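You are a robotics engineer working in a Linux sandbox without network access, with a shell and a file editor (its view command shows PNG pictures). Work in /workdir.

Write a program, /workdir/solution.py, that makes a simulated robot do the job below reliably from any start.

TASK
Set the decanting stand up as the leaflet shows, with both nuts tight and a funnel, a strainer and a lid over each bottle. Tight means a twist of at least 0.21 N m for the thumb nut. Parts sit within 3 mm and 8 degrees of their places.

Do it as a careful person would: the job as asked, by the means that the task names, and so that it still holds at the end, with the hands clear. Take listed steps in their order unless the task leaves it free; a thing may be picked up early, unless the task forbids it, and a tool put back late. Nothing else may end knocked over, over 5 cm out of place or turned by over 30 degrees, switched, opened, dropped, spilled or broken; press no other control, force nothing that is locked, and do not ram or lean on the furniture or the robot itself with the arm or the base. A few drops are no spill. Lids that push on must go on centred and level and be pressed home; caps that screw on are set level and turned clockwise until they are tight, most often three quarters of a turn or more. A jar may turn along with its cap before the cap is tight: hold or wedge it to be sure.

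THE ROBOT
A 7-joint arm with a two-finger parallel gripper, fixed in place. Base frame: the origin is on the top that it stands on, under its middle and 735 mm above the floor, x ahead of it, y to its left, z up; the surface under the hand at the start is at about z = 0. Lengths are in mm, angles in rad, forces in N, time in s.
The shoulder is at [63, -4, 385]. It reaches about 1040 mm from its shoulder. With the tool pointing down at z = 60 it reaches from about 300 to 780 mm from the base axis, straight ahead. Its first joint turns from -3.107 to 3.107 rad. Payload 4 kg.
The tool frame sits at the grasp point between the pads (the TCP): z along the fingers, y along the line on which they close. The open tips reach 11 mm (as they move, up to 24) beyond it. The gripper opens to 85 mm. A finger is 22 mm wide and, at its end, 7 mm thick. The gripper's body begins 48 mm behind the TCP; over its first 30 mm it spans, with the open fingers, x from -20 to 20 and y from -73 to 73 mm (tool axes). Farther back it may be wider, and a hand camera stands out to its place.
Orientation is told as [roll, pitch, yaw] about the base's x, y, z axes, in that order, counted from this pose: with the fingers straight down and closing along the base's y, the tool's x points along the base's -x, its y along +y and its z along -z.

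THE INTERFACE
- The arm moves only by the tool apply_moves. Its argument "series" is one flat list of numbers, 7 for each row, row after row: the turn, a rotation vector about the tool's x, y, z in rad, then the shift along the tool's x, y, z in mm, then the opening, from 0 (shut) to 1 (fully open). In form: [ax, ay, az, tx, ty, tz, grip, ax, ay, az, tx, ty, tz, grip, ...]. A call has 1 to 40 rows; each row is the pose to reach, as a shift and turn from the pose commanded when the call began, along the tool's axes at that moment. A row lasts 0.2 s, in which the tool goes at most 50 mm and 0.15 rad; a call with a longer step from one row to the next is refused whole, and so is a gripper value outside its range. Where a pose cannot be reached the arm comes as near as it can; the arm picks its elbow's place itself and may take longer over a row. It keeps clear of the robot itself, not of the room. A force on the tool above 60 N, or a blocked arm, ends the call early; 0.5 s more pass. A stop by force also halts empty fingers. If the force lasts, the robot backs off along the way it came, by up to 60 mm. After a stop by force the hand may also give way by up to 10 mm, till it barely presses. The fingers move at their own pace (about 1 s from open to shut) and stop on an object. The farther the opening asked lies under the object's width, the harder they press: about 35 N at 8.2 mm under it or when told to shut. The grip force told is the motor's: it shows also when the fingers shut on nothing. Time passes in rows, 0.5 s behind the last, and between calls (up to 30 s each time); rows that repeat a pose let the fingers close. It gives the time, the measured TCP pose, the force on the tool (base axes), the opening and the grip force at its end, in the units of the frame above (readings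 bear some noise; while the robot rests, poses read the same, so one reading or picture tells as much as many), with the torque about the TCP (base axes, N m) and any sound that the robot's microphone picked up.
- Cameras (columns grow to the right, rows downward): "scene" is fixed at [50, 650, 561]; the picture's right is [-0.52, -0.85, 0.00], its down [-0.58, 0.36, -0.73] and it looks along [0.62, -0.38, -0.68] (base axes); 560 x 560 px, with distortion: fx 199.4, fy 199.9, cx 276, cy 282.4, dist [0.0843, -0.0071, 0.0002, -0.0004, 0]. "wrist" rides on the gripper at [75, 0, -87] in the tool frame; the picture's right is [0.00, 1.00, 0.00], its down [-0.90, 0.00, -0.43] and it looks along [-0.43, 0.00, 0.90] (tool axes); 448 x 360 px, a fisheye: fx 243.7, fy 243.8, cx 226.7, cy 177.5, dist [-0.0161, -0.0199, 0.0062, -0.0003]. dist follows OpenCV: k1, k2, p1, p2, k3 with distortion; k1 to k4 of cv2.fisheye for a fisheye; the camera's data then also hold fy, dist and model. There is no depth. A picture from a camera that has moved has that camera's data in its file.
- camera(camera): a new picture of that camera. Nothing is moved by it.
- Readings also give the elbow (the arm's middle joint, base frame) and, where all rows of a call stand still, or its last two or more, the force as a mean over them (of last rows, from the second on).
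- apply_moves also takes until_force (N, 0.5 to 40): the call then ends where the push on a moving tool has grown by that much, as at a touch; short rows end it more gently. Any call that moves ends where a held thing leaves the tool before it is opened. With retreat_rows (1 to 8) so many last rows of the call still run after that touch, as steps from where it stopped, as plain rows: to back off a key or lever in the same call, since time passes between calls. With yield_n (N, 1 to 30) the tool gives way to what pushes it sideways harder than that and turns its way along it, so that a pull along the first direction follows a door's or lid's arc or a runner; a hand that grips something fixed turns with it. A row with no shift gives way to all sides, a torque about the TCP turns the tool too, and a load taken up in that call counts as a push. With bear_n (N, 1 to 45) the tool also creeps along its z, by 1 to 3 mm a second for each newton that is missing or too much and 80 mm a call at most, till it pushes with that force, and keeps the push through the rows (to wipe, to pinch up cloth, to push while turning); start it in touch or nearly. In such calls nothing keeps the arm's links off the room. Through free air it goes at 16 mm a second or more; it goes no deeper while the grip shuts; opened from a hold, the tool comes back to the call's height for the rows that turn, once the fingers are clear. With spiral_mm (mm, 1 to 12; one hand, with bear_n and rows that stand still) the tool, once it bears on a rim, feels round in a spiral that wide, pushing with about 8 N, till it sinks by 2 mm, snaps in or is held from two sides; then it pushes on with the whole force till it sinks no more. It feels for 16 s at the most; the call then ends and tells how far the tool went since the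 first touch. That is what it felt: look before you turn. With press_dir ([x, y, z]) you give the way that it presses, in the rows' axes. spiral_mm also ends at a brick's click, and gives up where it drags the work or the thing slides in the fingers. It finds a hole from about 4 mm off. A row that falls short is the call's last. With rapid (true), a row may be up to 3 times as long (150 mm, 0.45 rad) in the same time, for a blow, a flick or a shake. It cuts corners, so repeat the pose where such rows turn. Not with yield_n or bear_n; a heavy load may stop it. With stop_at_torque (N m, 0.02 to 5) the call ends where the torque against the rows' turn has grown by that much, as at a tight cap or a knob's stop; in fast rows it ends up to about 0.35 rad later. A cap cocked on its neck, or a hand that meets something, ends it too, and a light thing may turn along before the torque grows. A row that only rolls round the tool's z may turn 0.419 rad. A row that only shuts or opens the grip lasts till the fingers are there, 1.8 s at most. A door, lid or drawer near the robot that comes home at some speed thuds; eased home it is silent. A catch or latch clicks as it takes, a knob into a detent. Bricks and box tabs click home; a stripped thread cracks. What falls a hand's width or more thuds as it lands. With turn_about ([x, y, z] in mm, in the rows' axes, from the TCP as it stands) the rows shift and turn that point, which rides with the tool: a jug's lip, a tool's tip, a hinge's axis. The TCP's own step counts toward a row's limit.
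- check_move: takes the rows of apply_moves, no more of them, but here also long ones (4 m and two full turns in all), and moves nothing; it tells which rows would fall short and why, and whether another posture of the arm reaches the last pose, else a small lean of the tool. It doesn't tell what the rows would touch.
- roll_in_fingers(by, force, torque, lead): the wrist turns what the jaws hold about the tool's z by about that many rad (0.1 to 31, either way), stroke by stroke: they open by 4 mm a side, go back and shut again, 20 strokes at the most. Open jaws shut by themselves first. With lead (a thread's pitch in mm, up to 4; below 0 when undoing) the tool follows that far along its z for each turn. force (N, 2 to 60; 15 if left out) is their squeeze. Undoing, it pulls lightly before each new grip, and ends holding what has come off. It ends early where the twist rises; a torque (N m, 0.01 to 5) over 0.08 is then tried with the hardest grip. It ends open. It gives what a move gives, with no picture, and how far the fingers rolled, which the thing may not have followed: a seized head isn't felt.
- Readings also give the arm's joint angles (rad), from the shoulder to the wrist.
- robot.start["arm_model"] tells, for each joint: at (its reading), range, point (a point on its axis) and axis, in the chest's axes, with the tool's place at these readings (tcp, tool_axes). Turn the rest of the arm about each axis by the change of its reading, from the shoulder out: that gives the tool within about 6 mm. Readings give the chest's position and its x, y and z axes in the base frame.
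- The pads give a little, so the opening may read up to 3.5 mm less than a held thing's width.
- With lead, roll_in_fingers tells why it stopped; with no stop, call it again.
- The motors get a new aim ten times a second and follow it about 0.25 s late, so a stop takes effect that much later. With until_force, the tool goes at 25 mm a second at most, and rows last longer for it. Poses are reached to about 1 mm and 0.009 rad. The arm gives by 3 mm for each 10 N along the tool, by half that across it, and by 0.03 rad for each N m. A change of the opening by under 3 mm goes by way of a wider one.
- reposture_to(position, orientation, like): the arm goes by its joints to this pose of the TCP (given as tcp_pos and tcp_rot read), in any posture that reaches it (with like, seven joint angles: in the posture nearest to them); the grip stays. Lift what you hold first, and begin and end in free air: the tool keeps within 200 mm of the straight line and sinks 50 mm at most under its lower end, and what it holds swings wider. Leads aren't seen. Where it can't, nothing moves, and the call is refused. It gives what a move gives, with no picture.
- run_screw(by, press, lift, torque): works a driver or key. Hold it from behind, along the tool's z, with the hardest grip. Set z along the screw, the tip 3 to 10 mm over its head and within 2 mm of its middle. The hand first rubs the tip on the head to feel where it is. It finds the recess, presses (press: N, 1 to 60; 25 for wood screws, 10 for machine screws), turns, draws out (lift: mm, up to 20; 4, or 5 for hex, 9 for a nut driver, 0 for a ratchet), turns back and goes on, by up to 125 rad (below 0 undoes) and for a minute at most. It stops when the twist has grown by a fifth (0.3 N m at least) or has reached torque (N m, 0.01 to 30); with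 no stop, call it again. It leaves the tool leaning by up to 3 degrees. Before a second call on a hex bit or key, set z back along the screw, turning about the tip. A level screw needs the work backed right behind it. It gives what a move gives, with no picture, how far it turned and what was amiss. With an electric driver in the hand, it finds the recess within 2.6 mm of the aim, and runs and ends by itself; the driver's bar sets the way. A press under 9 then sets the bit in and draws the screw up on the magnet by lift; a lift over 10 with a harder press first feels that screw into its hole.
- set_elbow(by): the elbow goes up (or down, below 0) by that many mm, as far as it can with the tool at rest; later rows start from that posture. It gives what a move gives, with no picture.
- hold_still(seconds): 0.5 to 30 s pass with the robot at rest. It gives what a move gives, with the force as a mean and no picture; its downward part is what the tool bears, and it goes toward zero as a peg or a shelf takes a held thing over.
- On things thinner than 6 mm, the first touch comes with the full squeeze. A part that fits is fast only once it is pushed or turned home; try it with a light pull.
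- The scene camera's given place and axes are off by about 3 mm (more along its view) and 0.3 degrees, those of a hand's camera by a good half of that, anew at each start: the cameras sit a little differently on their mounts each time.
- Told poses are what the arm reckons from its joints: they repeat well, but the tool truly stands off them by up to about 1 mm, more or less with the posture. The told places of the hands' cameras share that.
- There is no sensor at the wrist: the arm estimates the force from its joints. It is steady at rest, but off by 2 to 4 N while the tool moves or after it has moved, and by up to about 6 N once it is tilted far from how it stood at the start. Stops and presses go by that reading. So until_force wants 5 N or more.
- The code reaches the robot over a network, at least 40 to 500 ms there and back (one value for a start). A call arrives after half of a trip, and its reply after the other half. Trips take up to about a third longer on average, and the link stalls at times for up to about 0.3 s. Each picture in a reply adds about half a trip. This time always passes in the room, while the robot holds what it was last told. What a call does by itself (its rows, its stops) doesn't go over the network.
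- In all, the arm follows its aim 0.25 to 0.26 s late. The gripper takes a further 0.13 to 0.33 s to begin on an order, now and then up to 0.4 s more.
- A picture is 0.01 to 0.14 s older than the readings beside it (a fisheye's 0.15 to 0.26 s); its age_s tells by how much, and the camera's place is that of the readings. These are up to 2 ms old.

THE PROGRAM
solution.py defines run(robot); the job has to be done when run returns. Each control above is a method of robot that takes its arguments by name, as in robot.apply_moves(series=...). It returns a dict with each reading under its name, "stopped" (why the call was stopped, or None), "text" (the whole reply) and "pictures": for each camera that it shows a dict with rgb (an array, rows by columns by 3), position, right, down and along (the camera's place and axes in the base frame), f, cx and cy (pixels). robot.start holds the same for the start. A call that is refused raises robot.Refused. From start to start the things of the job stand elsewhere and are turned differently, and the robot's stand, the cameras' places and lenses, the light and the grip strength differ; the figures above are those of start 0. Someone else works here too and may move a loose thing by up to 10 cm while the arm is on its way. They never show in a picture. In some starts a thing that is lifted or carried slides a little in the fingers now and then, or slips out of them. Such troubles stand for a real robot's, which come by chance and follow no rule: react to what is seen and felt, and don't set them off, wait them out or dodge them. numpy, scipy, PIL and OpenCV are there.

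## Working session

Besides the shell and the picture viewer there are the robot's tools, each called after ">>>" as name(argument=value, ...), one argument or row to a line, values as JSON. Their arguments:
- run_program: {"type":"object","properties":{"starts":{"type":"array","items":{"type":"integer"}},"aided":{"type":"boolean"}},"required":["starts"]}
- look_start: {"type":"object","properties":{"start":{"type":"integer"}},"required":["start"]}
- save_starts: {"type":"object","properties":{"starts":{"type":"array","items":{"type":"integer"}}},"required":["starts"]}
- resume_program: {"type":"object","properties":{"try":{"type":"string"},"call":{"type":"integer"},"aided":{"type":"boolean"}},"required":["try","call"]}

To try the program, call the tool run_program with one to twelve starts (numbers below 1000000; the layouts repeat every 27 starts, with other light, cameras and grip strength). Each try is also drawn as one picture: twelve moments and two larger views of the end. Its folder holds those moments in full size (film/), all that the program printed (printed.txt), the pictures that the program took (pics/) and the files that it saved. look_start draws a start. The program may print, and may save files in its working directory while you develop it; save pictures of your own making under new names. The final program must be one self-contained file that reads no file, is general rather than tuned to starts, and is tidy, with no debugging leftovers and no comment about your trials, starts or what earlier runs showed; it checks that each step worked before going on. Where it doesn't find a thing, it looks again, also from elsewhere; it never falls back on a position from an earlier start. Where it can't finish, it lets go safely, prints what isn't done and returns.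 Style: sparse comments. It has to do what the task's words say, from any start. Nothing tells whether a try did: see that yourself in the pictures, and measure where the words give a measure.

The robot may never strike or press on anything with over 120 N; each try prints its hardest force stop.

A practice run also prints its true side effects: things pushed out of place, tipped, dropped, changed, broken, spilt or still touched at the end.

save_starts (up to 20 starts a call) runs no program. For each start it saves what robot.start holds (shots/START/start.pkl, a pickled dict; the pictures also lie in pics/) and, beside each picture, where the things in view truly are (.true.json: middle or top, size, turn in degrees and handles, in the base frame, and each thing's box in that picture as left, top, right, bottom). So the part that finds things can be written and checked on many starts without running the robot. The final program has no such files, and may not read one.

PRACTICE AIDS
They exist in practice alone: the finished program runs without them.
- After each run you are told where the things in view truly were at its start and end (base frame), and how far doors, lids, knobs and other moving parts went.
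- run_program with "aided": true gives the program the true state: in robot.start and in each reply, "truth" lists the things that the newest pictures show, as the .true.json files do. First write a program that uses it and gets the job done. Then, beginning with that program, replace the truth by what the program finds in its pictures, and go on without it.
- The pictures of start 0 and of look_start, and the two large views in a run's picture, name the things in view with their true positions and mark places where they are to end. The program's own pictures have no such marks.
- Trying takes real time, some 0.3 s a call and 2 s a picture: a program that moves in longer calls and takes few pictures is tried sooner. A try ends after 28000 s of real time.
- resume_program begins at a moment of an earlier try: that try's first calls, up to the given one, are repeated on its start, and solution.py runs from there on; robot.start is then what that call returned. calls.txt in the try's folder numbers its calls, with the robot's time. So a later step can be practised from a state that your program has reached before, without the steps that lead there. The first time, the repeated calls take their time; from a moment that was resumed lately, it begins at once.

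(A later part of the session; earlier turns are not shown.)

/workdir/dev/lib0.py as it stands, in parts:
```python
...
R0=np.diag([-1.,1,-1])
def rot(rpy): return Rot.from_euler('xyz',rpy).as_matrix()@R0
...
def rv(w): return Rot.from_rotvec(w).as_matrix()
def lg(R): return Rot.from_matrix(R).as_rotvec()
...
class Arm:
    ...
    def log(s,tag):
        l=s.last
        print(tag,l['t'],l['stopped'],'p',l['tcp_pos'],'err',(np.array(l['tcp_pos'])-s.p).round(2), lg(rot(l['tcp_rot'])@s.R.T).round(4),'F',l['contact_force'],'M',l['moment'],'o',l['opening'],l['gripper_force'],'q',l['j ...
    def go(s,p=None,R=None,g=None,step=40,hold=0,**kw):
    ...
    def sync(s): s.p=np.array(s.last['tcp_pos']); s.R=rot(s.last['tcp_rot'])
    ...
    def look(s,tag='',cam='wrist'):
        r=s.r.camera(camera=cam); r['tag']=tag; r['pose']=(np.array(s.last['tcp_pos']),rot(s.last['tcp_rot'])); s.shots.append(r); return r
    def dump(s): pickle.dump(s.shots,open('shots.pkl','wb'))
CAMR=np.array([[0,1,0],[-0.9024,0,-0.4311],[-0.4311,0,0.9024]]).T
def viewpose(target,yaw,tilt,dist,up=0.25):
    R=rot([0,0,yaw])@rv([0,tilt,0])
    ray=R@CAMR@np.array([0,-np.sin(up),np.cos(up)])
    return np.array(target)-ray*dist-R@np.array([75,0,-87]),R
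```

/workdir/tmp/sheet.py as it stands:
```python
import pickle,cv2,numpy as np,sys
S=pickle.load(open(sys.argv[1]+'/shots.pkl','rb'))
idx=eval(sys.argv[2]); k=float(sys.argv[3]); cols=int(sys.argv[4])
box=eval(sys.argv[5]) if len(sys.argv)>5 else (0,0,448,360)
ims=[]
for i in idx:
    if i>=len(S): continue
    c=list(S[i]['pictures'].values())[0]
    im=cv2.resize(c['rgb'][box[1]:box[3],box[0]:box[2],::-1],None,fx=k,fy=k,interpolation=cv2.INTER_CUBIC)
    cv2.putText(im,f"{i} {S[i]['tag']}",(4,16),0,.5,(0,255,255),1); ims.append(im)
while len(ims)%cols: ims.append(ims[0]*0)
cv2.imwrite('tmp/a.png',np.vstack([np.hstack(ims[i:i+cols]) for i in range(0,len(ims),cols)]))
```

```bash
cd /workdir; sed "s/'truth': .*'pictures'//; s/, {'rows that.*//" runs/007_start4/printed.txt | cut -c1-700
```

```text
dict_keys(['stopped', 'text', 't', 'tcp_pos', 'tcp_rot', 'contact_force', 'moment', 'opening', 'gripper_force', 'joint angles', 'elbow', 'chest position', 'chest axes', 'taken', 'truth', 'pictures', 'arm_model'])
93.81568312644958 t: 259.0 | tcp_pos: [202.3, 300.7, 154.2] | tcp_rot: [0.003, 0.005, 0.293] | contact_force: [-1.7, 0.6, 0.0] | mean force: [-1.79, 0.14, 0.02] | moment: [-0.17, -0.25, 0.04] | opening: 44.8 | gripper_force: 0.1 | joint angles: [1.749, 0.653, 0.885, 2.238, -0.885, 0.66, -3.058] | fingers rolled: 15.359 | strokes: 6 dict_keys(['stopped', 'text', 't', 'tcp_pos', 'tcp_rot', 'contact_force', 'mean force', 'moment', 'opening', 'gripper_force', 'joint angles', 'elbow', 'chest position', 'chest axes', 'fingers rolled', 'strokes', 'truth', 'pictures'])
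[{'name': 'thumb nut', 'centre': [202.0, 301.0, 135.0], 'size': [30.0, 30.0, 14.0], 'yaw': 103.0, 'tilt': 0, 'foot_top_z': [128.0, 142.0]}, {'name': 'thumb nut', 'centre': [-59.0, 496.0, 7.0], 'size': [30.0, 30.0, 14.0], 'yaw': 99.0, 'tilt': 0, 'foot_top_z': [0.0, 14.0]}]
84.38913464546204 t: 319.5 | tcp_pos: [202.4, 301.0, 152.1] | tcp_rot: [-0.002, -0.005, 0.286] | contact_force: [0.2, -0.7, -1.2] | mean force: [0.6, -0.85, -0.82] | moment: [0.0, 0.03, 0.03] | opening: 44.8 | gripper_force: 0.1 | joint angles: [1.766, 0.663, 0.899, 2.241, -0.904, 0.654, -3.054] | fingers rolled: 12.566 | strokes: 5 dict_keys(['stopped', 'text', 't', 'tcp_pos', 'tcp_rot', 'contact_force', 'mean force', 'moment', 'opening', 'gripper_force', 'joint angles', 'elbow', 'chest position', 'chest axes', 'fingers rolled', 'strokes', 'truth', 'pictures'])
[{'name': 'thumb nut', 'centre': [202.0, 301.0, 133.0], 'size': [30.0, 30.0, 14.0], 'yaw': 102.0, 'tilt': 0, 'foot_top_z': [126.0, 140.0]}, {'name': 'thumb nut', 'centre': [-59.0, 496.0, 7.0], 'size': [30.0, 30.0, 14.0], 'yaw': 99.0, 'tilt': 0, 'foot_top_z': [0.0, 14.0]}]
go 323.0 None p [202.7, 301.0, 212.0] err [ 0.3  0.  -0.1] [ 0.0025 -0.0014 -0.001 ] F [-0.8, 0.4, -0.7] M [-0.16, -0.15, -0.22] o 44.8 0.1 q [2.051, 1.178, 1.813, 2.19, -1.117, 1.524, -2.679]
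go 328.2 None p [80.3, 299.9, 260.8] err [ 0.3 -0.1  0.8] [ 0.005   0.004  -0.0026] F [-0.1, -0.4, -0.5] M [0.09, -0.09, -0.26] o 67.5 0.0 q [2.573, 0.752, 1.712, 2.213, -0.817, 1.203, -0.447]
252 180 ("would fall short: row 5, 6, 7, 8 (row 5: the arm would meet the robot's body; short by 21.0 mm and 0.0 rad; no clear posture reaches the last pose from here)", {'stopped': None, 'would fall short': "row 5, 6, 7, 8 (row 5: the arm would meet the robot's body; short by 21.0 mm and 0.0 rad; no clear posture reaches the last pose from here)", : {}}, 0.68)
252 270 ('every row is in reach', {'stopped': None, 'every row is in reach': '', : {}}, 0.44)
252 225 ("would fall short: row 5, 6, 7, 8 (row 5: the arm would meet the robot's body; short by 19.0 mm and 0.0 rad; no clear posture reaches the last pose from here; it does with the tool turned by [-0.524, 0.0, 0.0] rad about the base axes)", {'stopped': None, 'would fall short': "row 5, 6, 7, 8 (row 5: the arm would meet the robot's body; short by 19.0 mm and 0.0 rad; no clear posture reaches the last pose from here; it does with the tool turned by [-0.524, 0.0, 0.0] rad about the base axes)", : {}}, 0.45)
252 340 ("would fall short: row 5, 6, 7, 8 (row 5: the arm would meet the robot's body; short by 21.0 mm and 0.0 rad; no clear posture reaches the last pose from here)", {'stopped': None, 'would fall short': "row 5, 6, 7, 8 (row 5: the arm would meet the robot's body; short by 21.0 mm and 0.0 rad; no clear posture reaches the last pose from here)", : {}}, 0.49)
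260 180 ("would fall short: row 5, 6, 7, 8 (row 5: the arm would meet the robot's body; short by 15.0 mm and 0.0 rad; no clear posture reaches the last pose from here; it does with the tool turned by [-0.524, 0.0, 0.0] rad about the base axes)", {'stopped': None, 'would fall short': "row 5, 6, 7, 8 (row 5: the arm would meet the robot's body; short by 15.0 mm and 0.0 rad; no clear posture reaches the last pose from here; it does with the tool turned by [-0.524, 0.0, 0.0] rad about the base axes)", : {}}, 0.44)
260 270 ('every row is in reach', {'stopped': None, 'every row is in reach': '', : {}}, 0.49)
260 225 ("would fall short: row 7, 8 (row 7: the arm would meet the robot's body; short by 19.0 mm and 0.0 rad; no clear posture reaches the last pose from here; it does with the tool turned by [-0.367, -0.367, 0.0] rad about the base axes)", {'stopped': None, 'would fall short': "row 7, 8 (row 7: the arm would meet the robot's body; short by 19.0 mm and 0.0 rad; no clear posture reaches the last pose from here; it does with the tool turned by [-0.367, -0.367, 0.0] rad about the base axes)", : {}}, 0.72)
260 340 ("would fall short: row 5, 6, 7, 8 (row 5: the arm would meet the robot's body; short by 15.0 mm and 0.0 rad; no clear posture reaches the last pose from here; it does with the tool turned by [-0.489, 0.175, 0.0] rad about the base axes)", {'stopped': None, 'would fall short': "row 5, 6, 7, 8 (row 5: the arm would meet the robot's body; short by 15.0 mm and 0.0 rad; no clear posture reaches the last pose from here; it does with the tool turned by [-0.489, 0.175, 0.0] rad about the base axes)", : {}}, 0.55)
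270 180 ("would fall short: row 7, 8 (row 7: the arm would meet the robot's body; short by 19.0 mm and 0.0 rad; no clear posture reaches the last pose from here; it does with the tool turned by [-0.367, -0.367, 0.0] rad about the base axes)", {'stopped': None, 'would fall short': "row 7, 8 (row 7: the arm would meet the robot's body; short by 19.0 mm and 0.0 rad; no clear posture reaches the last pose from here; it does with the tool turned by [-0.367, -0.367, 0.0] rad about the base axes)", : {}}, 0.47)
270 270 ('every row is in reach', {'stopped': None, 'every row is in reach': '', : {}}, 0.39)
270 225 ("would fall short: row 7, 8 (row 7: the arm would meet the robot's body; short by 12.0 mm and 0.0 rad; no clear posture reaches the last pose from here; it does with the tool turned by [-0.192, -0.192, 0.0] rad about the base axes)", {'stopped': None, 'would fall short': "row 7, 8 (row 7: the arm would meet the robot's body; short by 12.0 mm and 0.0 rad; no clear posture reaches the last pose from here; it does with the tool turned by [-0.192, -0.192, 0.0] rad about the base axes)", : {}}, 0.49)
270 340 ("would fall short: row 7, 8 (row 7: the arm would meet the robot's body; short by 19.0 mm and 0.0 rad; no clear posture reaches the last pose from here; it does with the tool turned by [-0.489, 0.175, 0.0] rad about the base axes)", {'stopped': None, 'would fall short': "row 7, 8 (row 7: the arm would meet the robot's body; short by 19.0 mm and 0.0 rad; no clear posture reaches the last pose from here; it does with the tool turned by [-0.489, 0.175, 0.0] rad about the base axes)", : {}}, 0.63)
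280 180 ("would fall short: row 7, 8 (row 7: the arm would meet the robot's body; short by 12.0 mm and 0.0 rad; no clear posture reaches the last pose from here; it does with the tool turned by [-0.192, -0.192, 0.0] rad about the base axes)", {'stopped': None, 'would fall short': "row 7, 8 (row 7: the arm would meet the robot's body; short by 12.0 mm and 0.0 rad; no clear posture reaches the last pose from here; it does with the tool turned by [-0.192, -0.192, 0.0] rad about the base axes)", : {}}, 0.39)
280 270 ('every row is in reach', {'stopped': None, 'every row is in reach': '', : {}}, 0.33)
280 225 ('every row is in reach', {'stopped': None, 'every row is in reach': '', : {}}, 0.39)
280 340 ("would fall short: row 7, 8 (row 7: the arm would meet the robot's body; short by 14.0 mm and 0.0 rad; no clear posture reaches the last pose from here; it does with the tool turned by [-0.244, 0.087, 0.0] rad about the base axes)", {'stopped': None, 'would fall short': "row 7, 8 (row 7: the arm would meet the robot's body; short by 14.0 mm and 0.0 rad; no clear posture reaches the last pose from here; it does with the tool turned by [-0.244, 0.087, 0.0] rad about the base axes)", : {}}, 0.67)
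```

```bash
cd /workdir; cat dev/lib0.py > solution.py; cat >> solution.py <<'E'
def tip(w): return 24-(57.15-np.sqrt(57.15**2-(w/2-4.9)**2))*13/14.1
def Y(d): return rot([0,0,np.radians(d)])
def short(r): 
    return ' | '.join(l for l in r['text'].split('\n') if not l.startswith(('chest','elbow','joints allow')))
def tr(a,n): print([(t['centre'],t['yaw'],t['tilt'],t['foot_top_z']) for t in a.shots[-1]['truth'] if n in t['name']])
def pick(a,xy,ztip,w,yaw,tag,H=260,o=16):
    R=Y(yaw); a.go([*a.p[:2],H]); a.go([*xy,H],R,min(1,(w+o)/85))
    z=ztip+tip(w)
    a.go([*xy,z+45],hold=1); a.look('pre '+tag)
    a.go([*xy,z],step=15,hold=1)
    a.go(g=0); a.go([*xy,z+25],step=8); a.go([*xy,H]); a.look('held '+tag)
    return z
def place(a,xy,z,yaw,w,tag,H=260,above=25):
    a.go([*xy,H],Y(yaw)); a.go([*xy,z+above],hold=1); a.look('over '+tag)
    a.go([*xy,z-15],step=4,until_force=6)
    print('>>',tag,'expected',z,'got',a.p[2])
    a.look('in '+tag); tr(a,tag)
    a.go(g=(w+12)/85); a.go(a.p+[0,0,40],step=15); a.look('done '+tag); tr(a,tag)
def roll(a,ang,dz,g,**kw):
    n=int(np.ceil(abs(ang)/0.41)); t=time.time()
    r=a.r.apply_moves(series=[float(v) for k in range(1,n+1) for v in (0,0,ang*k/n,0,0,dz*k/n,g)],**kw); a.last=r
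    print('roll',round(time.time()-t,1),short(r))
def run(robot):
    a=Arm(robot); a.g=0
    B=np.array([284,297.3]); u=np.array([np.cos(np.radians(-3)),np.sin(np.radians(-3))])
    g0=28/85
    for i in range(8):
        a.go(g=38/85)
        roll(a,-(2.6-a.last['joint angles'][6]),0,38/85)
        a.sync(); a.go(g=g0)
        try: roll(a,5.2,5.2/6.283*1.25,g0,stop_at_torque=0.12)
        except robot.Refused as e: print(e); roll(a,5.2,0,g0,stop_at_torque=0.12)
        st=a.last['stopped']; a.sync(); a.look('nut'); tr(a,'nut')
        if st: break
    a.go(g=38/85); roll(a,-(2.0-a.last['joint angles'][6]),0,38/85)
    t=time.time(); a.last=robot.roll_in_fingers(by=3,force=15,torque=0.35,lead=1.25); print(time.time()-t,short(a.last)); a.sync(); a.look('nut'); tr(a,'nut')
    a.g=.55; a.go(a.p+[0,0,80]); a.go(R=Y(230))
    z=pick(a,(542,248),8+48,43,180,'cup funnel')
    place(a,B+31*u,z-8+90,177,43,'cup funnel',H=290,above=45)
    z=pick(a,(661,138),22,37,180,'strainer')
    place(a,B+31*u,z+132,177,37,'strainer',H=290,above=30)
    z=pick(a,(349,175),12,14,180,'lid')
    place(a,B+31*u,z+155,177,14,'lid',H=290,above=20)
    z=pick(a,(80,252),24-7,41.6,270,'nest',o=12)
    place(a,(420,90),z-8,200,42,'nest',H=260,above=10)
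    for yaw,tilt in ((170,-.6),(100,-.6)):
        p,R=viewpose((284,297,130),np.radians(yaw),tilt,240); a.go([*a.p[:2],280]); a.go([*p[:2],280],R); a.go(p); a.look('stand')
    a.dump()
E
```

```text
(no output)
```

>>> resume_program(
  try="runs/006_start4",
  call=126,
  aided=true,
)

```text
start 4: the program ran to its end; ended at 324 s after 87 calls; force stops 0; side effects: none; picture: runs/008_start4/film.png
truly, at the start (base frame, mm): steel stand base middle [284.0, 297.0, 70.0], turned -3.0 degrees; bottle nest middle [80.0, 252.0, 16.0], turned 0.0 degrees; funnel bar middle [35.0, 335.0, 21.0], turned 0.0 degrees; spacer sleeve middle [110.0, 412.0, 59.0], turned 0.0 degrees; open frosted bottle middle [646.0, 231.0, 48.0], turned 48.0 degrees; cup funnel middle [551.0, 597.0, 31.0], turned 157.0 degrees; strainer cup middle [727.0, 215.0, 15.0], turned 86.0 degrees; dust lid middle [266.0, 407.0, 11.0], turned 106.0 degrees; spacer sleeve middle [50.0, 412.0, 59.0], turned 0.0 degrees; open frosted bottle middle [606.0, 376.0, 48.0], turned -71.0 degrees; cup funnel middle [542.0, 248.0, 39.0], turned 21.0 degrees; strainer cup middle [661.0, 138.0, 15.0], turned -2.0 degrees; dust lid middle [349.0, 175.0, 11.0], turned -85.0 degrees; thumb nut middle [254.0, 203.0, 7.0], turned -93.0 degrees; thumb nut middle [-59.0, 496.0, 7.0], turned 99.0 degrees; second decanting stand parts board middle [545.0, 330.0, 25.0], turned 0.0 degrees
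truly, at the end (base frame, mm): steel stand base middle [284.0, 297.0, 70.0], turned -3.0 degrees; bottle nest middle [421.0, 90.0, 8.0], turned -70.0 degrees; funnel bar middle [285.0, 298.0, 120.0], turned -3.0 degrees; spacer sleeve middle [366.0, 294.0, 65.0], turned -3.0 degrees; open frosted bottle middle [253.0, 299.0, 50.0], turned 95.0 degrees; cup funnel middle [551.0, 597.0, 31.0], turned 157.0 degrees; strainer cup middle [727.0, 215.0, 15.0], turned 86.0 degrees; dust lid middle [266.0, 407.0, 11.0], turned 106.0 degrees; spacer sleeve middle [202.0, 302.0, 65.0], turned -3.0 degrees; open frosted bottle middle [318.0, 296.0, 50.0], turned 51.0 degrees; cup funnel middle [316.0, 296.0, 115.0], turned 15.0 degrees; strainer cup middle [316.0, 295.0, 141.0], turned -12.0 degrees; dust lid middle [316.0, 295.0, 160.0], turned -102.0 degrees; thumb nut middle [202.0, 301.0, 137.0], turned -112.0 degrees; thumb nut middle [-59.0, 496.0, 7.0], turned 99.0 degrees; second decanting stand parts board middle [545.0, 330.0, 25.0], turned 0.0 degrees
n the row's line, as far along as the tool got p [420.2, 89.7, 30.8] err [ 0.2  -0.3  14.88] [ 0.0044 -0.0005 -0.0015] F [-2.5, 1.0, -1.3] M [-0.24, -0.47, -0.02] o 41.3 33.9 q [0.25, 0.883, 0.016, 2.114, -0.108, 0.141, 0.215]
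t: 310.2 | tcp_pos: [420.2, 89.7, 30.8] | tcp_rot: [-0.004, 0.002, -2.794] | contact_force: [-2.5, 1.0, -1.3] | moment: [-0.24, -0.47, -0.02] | opening: 41.3 | gripper_force: 33.9 | joint angles: [0.25, 0.883, 0.016, 2.114, -0.108, 0.141, 0.215] | elbow: [376.8, 75.0, 651.9] | joints allow a turn about the tool's z of: [4.363, -4.189] | chest position: [-0.0, 0.1, 384.8] | chest axes: [[1.0, 0.0, 0.0], [0.0, 1.0, 0.0001], [0.0, -0.0001, 1.0]] | stopped in row 5: the force on the tool changed by as much as was asked; the commanded pose now lies on the row's line, as far along as the tool got
>> nest expected 30.919674698898532 got 30.8
[([420.0, 90.0, 8.0], -70.0, 0, [0.0, 16.0])]
go 312.3 None p [420.4, 89.3, 30.6] err [ 0.2 -0.4 -0.2] [-0.0019 -0.0007  0.001 ] F [-0.8, 0.6, -1.0] M [-0.27, -0.12, -0.03] o 54.9 0.1 q [0.25, 0.885, 0.017, 2.114, -0.108, 0.141, 0.216]
go 313.5 None p [420.2, 90.0, 70.9] err [0.  0.3 0.1] [-0.0015 -0.0016 -0.    ] F [-1.7, -0.7, 0.1] M [0.06, -0.25, -0.04] o 54.9 0.0 q [0.262, 0.775, 0.031, 2.124, -0.103, 0.243, 0.208]
[([421.0, 90.0, 8.0], -70.0, 0, [0.0, 16.0])]
go 315.8 None p [420.0, 91.0, 280.5] err [-0.2  1.3  0.5] [-0.0015 -0.0016 -0.    ] F [-1.1, -1.2, -0.1] M [-0.03, -0.13, -0.04] o 54.9 0.0 q [0.312, 0.3, 0.087, 1.948, -0.035, 0.892, 0.141]
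go 317.9 None p [343.2, 287.9, 279.5] err [-0.31  1.39 -0.5 ] [-0.0041  0.0007 -0.0012] F [0.5, -0.5, 0.1] M [0.1, -0.11, 0.02] o 54.9 0.1 q [0.55, 0.679, 0.059, 1.492, -0.394, 1.48, -0.531]
go 318.8 None p [343.2, 287.5, 267.5] err [-0.31  0.99 -1.01] [-0.0037  0.0027 -0.0012] F [-1.5, -0.5, 0.0] M [0.16, -0.35, 0.15] o 54.9 0.0 q [0.548, 0.695, 0.058, 1.506, -0.396, 1.45, -0.518]
go 319.9 None p [343.1, 287.4, 278.9] err [-0.41  0.89 -1.1 ] [-0.0041  0.0007 -0.0012] F [0.0, -0.8, 0.1] M [0.13, -0.23, -0.15] o 54.9 0.1 q [0.548, 0.677, 0.058, 1.496, -0.393, 1.475, -0.529]
go 322.4 None p [294.1, 238.0, 279.3] err [-0.39  0.51 -0.7 ] [-0.0003  0.0016 -0.0012] F [-0.7, -2.1, -0.2] M [0.31, 0.01, -0.05] o 54.9 0.1 q [0.417, 0.227, 0.209, 2.321, -0.948, 0.836, -0.869]
go 323.4 None p [294.4, 238.3, 267.7] err [-0.09  0.81 -0.81] [-0.0003  0.0016  0.0028] F [-0.7, -1.5, -0.4] M [0.16, -0.03, 0.14] o 54.9 0.1 q [0.407, 0.26, 0.201, 2.335, -0.988, 0.812, -0.81]
```

```bash
cd /workdir; grep -vE '^(go|t:)' runs/008_start4/printed.txt | sed 's/| joint angles[^|]*//; s/tcp_rot[^|]*|//'| cut -c1-360; grep -E '^go' runs/008_start4/printed.txt | sed 's/.* o //; s/ q .*//' | uniq | tr '\n' ';'; python3 tmp/sheet.py runs/008_start4 '[1,2,3,4,5,6,8,9,10,11,13,14,15,16,17,18,19,21,22,23]' 0.85 5
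```

```text
roll 2.5 t: 200.8 | tcp_pos: [201.9, 301.3, 156.9] |  contact_force: [-2.0, -0.2, -0.7] | moment: [-0.02, -0.19, -0.07] | opening: 37.4 | gripper_force: 0.0 
roll 9.3 t: 206.1 | tcp_pos: [203.1, 301.1, 155.8] |  contact_force: [-2.3, 0.8, 0.7] | moment: [-0.08, -0.11, 0.09] | opening: 30.1 | gripper_force: 6.4 | stopped in row 11: the torque grew by the amount asked; the commanded pose is now the measured one
[([202.0, 301.0, 138.0], 60.0, 0, [131.0, 145.0]), ([-59.0, 496.0, 7.0], 99.0, 0, [0.0, 14.0])]
roll 2.0 t: 210.2 | tcp_pos: [203.4, 301.4, 155.7] |  contact_force: [-0.3, 0.1, -1.4] | moment: [-0.14, -0.16, 0.15] | opening: 38.5 | gripper_force: 0.2 
14.572848558425903 t: 219.8 | tcp_pos: [202.5, 300.7, 156.0] |  contact_force: [-1.5, -0.1, -0.5] | mean force: [-0.95, 0.09, -0.78] | moment: [-0.07, -0.25, 0.08] | opening: 42.0 | gripper_force: 0.0 | fingers rolled: 3.002 | strokes: 2
[([202.0, 301.0, 137.0], -112.0, 0, [130.0, 144.0]), ([-59.0, 496.0, 7.0], 99.0, 0, [0.0, 14.0])]
>> cup funnel expected 159.72825986034482 got 158.5
[([551.0, 597.0, 31.0], 157.0, 0, [0.0, 62.0]), ([316.0, 297.0, 121.0], 15.0, 0, [90.0, 152.0])]
[([551.0, 597.0, 31.0], 157.0, 0, [0.0, 62.0]), ([315.0, 297.0, 121.0], 15.0, 0, [90.0, 152.0])]
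>> strainer expected 176.4863022309034 got 177.0
[([727.0, 215.0, 15.0], 86.0, 0, [0.0, 29.0]), ([315.0, 297.0, 147.0], -5.0, 0, [132.0, 162.0])]
[([727.0, 215.0, 15.0], 86.0, 0, [0.0, 29.0]), ([315.0, 297.0, 147.0], -6.0, 1, [132.0, 162.0])]
>> lid expected 190.96441530303198 got 190.7
[([266.0, 407.0, 11.0], 106.0, 0, [0.0, 22.0]), ([316.0, 296.0, 166.0], -88.0, 0, [155.0, 177.0])]
[([266.0, 407.0, 11.0], 106.0, 0, [0.0, 22.0]), ([316.0, 295.0, 160.0], -102.0, 0, [149.0, 171.0])]
>> nest expected 30.919674698898532 got 30.8
[([420.0, 90.0, 8.0], -70.0, 0, [0.0, 16.0])]
[([421.0, 90.0, 8.0], -70.0, 0, [0.0, 16.0])]
37.4 0.0;29.7 5.6;38.5 0.1;46.9 0.0;46.9 0.1;58.8 0.0;41.3 36.0;41.3 35.8;41.3 36.5;41.3 35.9;41.3 36.1;41.3 35.8;55.3 0.0;55.3 0.1;53.5 0.1;53.5 0.0;36.8 35.9;36.8 36.0;36.8 35.8;36.8 36.4;49.7 0.1;29.7 0.1;29.7 0.0;14.0 34.7;14.0 35.4;14.0 35.5;14.0 35.6;14.0 35.8;14.0 35.9;26.2 0.1;26.2 0.0;53.5 0.1;53.5 0.0;41.6 34.4;41.3 34.3;41.3 33.4;41.3 33.9;54.9 0.1;54.9 0.0;54.9 0.1;54.9 0.0;54.9 0.1;
```

View /workdir/tmp/a.png

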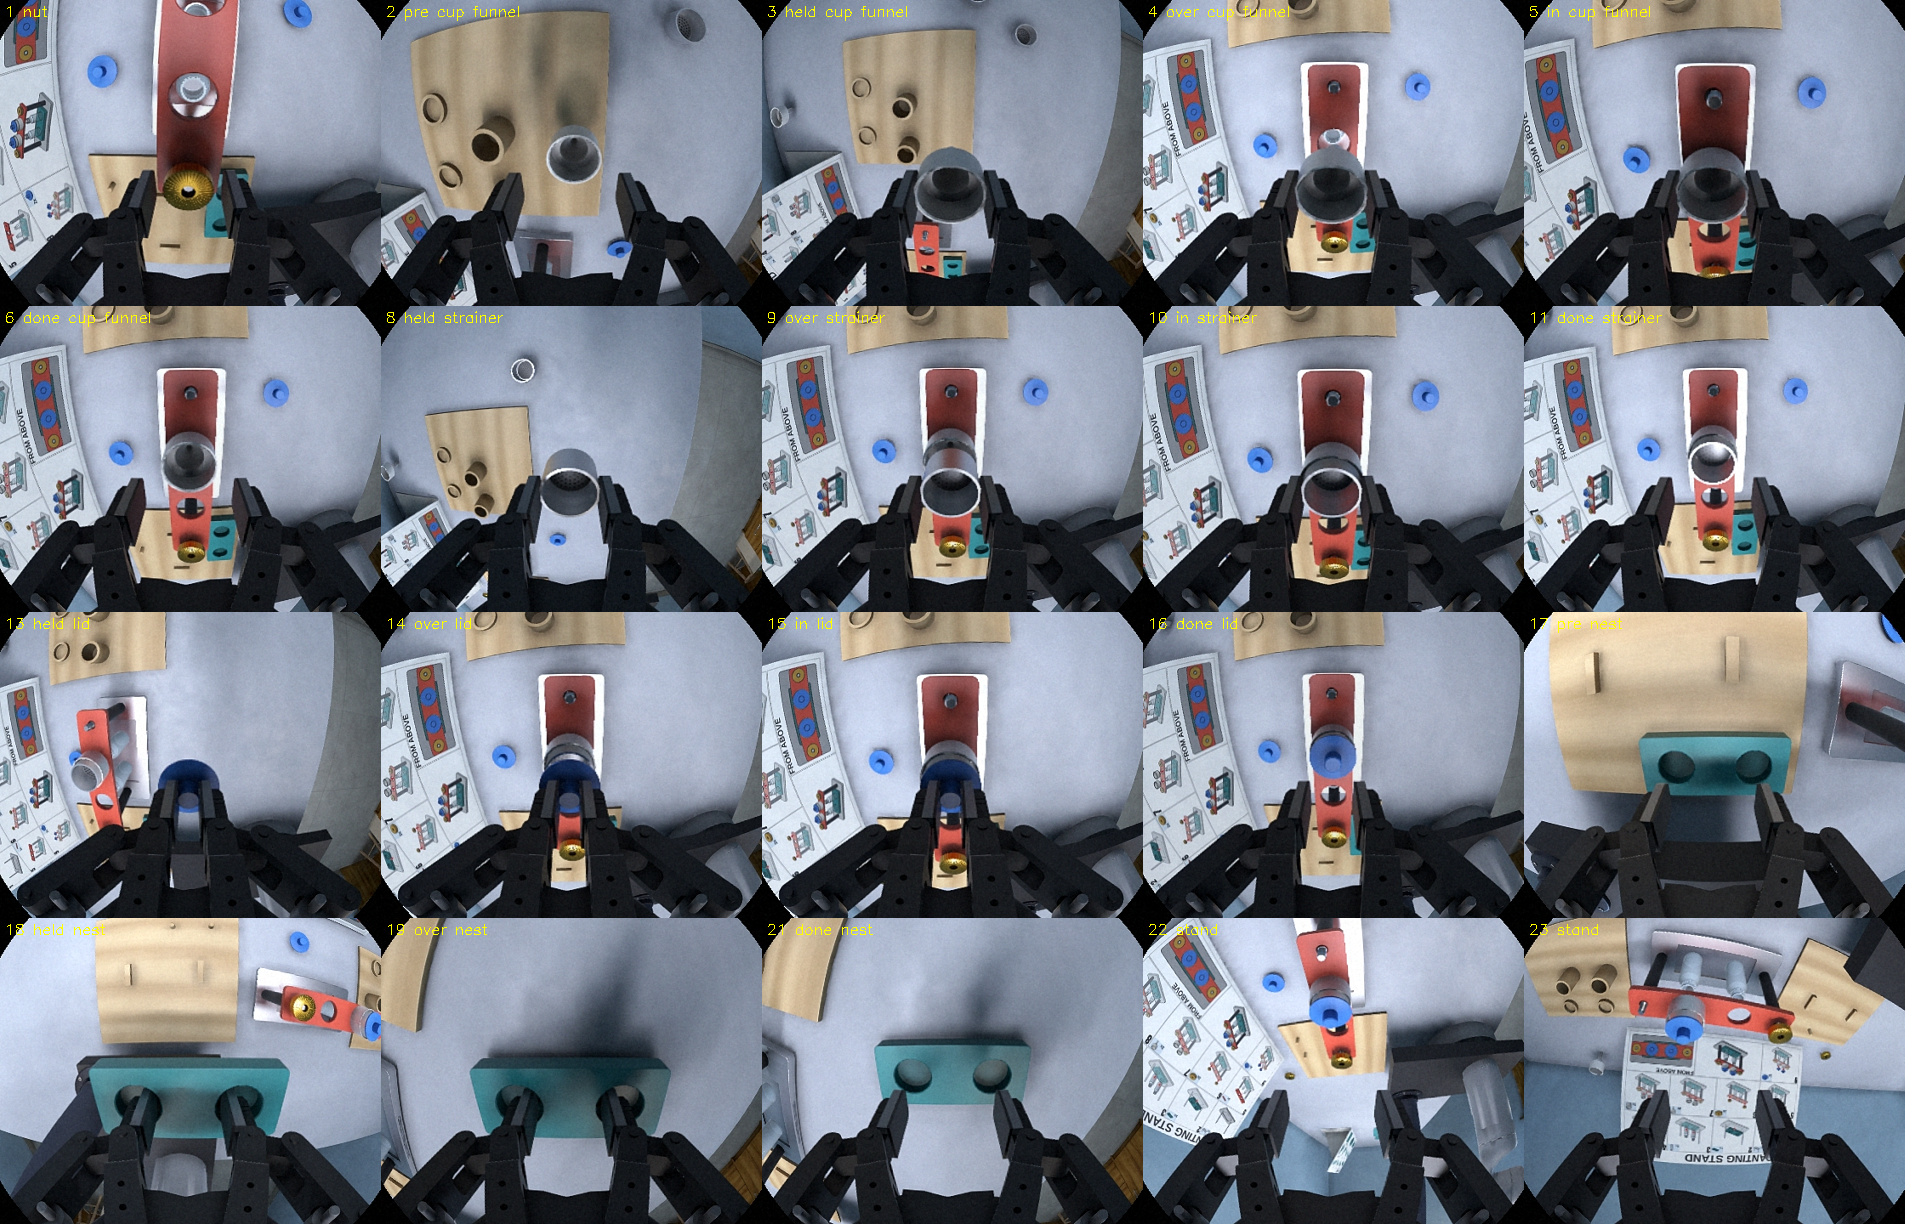

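```bash
cd /workdir; cat dev/lib0.py > solution.py; cat >> solution.py <<'E'
def Rz(a): return rv([0,0,a])
def polar(a,p,R):
    S=np.array([60,0,0.])
    def dec(p,R):
        az=np.arctan2(p[1],p[0]-60); L=Rz(-az)@R@R0.T@Rz(-np.pi); z=L[:,2]; c=np.cross([0,0,1],z); s=np.linalg.norm(c); sw=c/max(s,1e-9)*np.arctan2(s,z[2])
        return np.array([az,np.hypot(p[0]-60,p[1]),p[2],sw[0],sw[1],lg(rv(-sw)@L)[2]])
    def enc(v): return S+[v[1]*np.cos(v[0]),v[1]*np.sin(v[0]),v[2]],Rz(v[0])@rv([v[3],v[4],0])@Rz(v[5]+np.pi)@R0
    a.sync(); A,B=dec(a.p,a.R),dec(p,R); q7=a.last['joint angles'][6]; A[5]=(A[5]-q7+np.pi)%(2*np.pi)-np.pi+q7
    d=np.abs(B-A); n=int(np.ceil(max(np.linalg.norm([d[0]*max(A[1],B[1]),d[1],d[2]])/45,(abs(B[0]+B[5]-A[0]-A[5])+np.hypot(d[3],d[4])+.6*d[0])/.14,1)))
    P=[enc(A+(B-A)*k/n) for k in range(1,n+1)]
    for i in range(0,n,19):
        rows=[[*lg(a.R.T@RR),*(a.R.T@(pp-a.p)),1.] for pp,RR in P[i:i+19]]
        a.last=a.r.apply_moves(series=[float(v) for r in rows+rows[-1:] for v in r]); a.p,a.R=P[i:i+19][-1]
    a.log('polar')
def run(robot):
    t0=time.time(); print('wall',t0)
    a=Arm(robot)
    bar=[t for t in robot.start['truth'] if t['name']=='funnel bar'][0]
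    sl=[np.array(t['centre'][:2]) for t in robot.start['truth'] if 'sleeve' in t['name']]
    ang=-np.pi/4 if bar['yaw']<-30 else 0
    F=Rz(ang); c=F.T@np.array(bar['centre']); L=np.array([c[0]+245,min(c[1]+235,575),0])
    az0=np.arctan2(a.p[1],a.p[0]-60)
    a.go([*a.p[:2],370])
    for da in (.8,0,-.8):
        az=min(az0+da,1.65)
        polar(a,np.array([60+400*np.cos(az),400*np.sin(az),380]),rot([0,0,az+np.pi])@rv([0,.55,0])); a.look('ring')
    for i,x in enumerate((430,270,110,-50,-210,-370)):
        for y in ((-370,-170) if i%2==0 else (-170,-370)):
            c=F@(L+[x,y,0]); r=np.hypot(c[0]-60,c[1]); az=np.arctan2(c[1],c[0]-60)
            if r<170: continue
            tilt=np.clip((r-560)/650,0,.6)+.1
            R=rot([0,0,az+np.pi])@rv([0,tilt,0]); ray=R@CAMR@np.array([0,-np.sin(.25),np.cos(.25)])
            p=c-ray*350/-ray[2]-R@np.array([75,0,-87])
            rr=np.hypot(p[0]-60,p[1])
            if rr<240: p[:2]=[60+240*np.cos(az),240*np.sin(az)]
            polar(a,p,R); a.look('grid')
    a.look('scene','scene')
    a.dump(); print('took',time.time()-t0)
E
```

```text
(no output)
```

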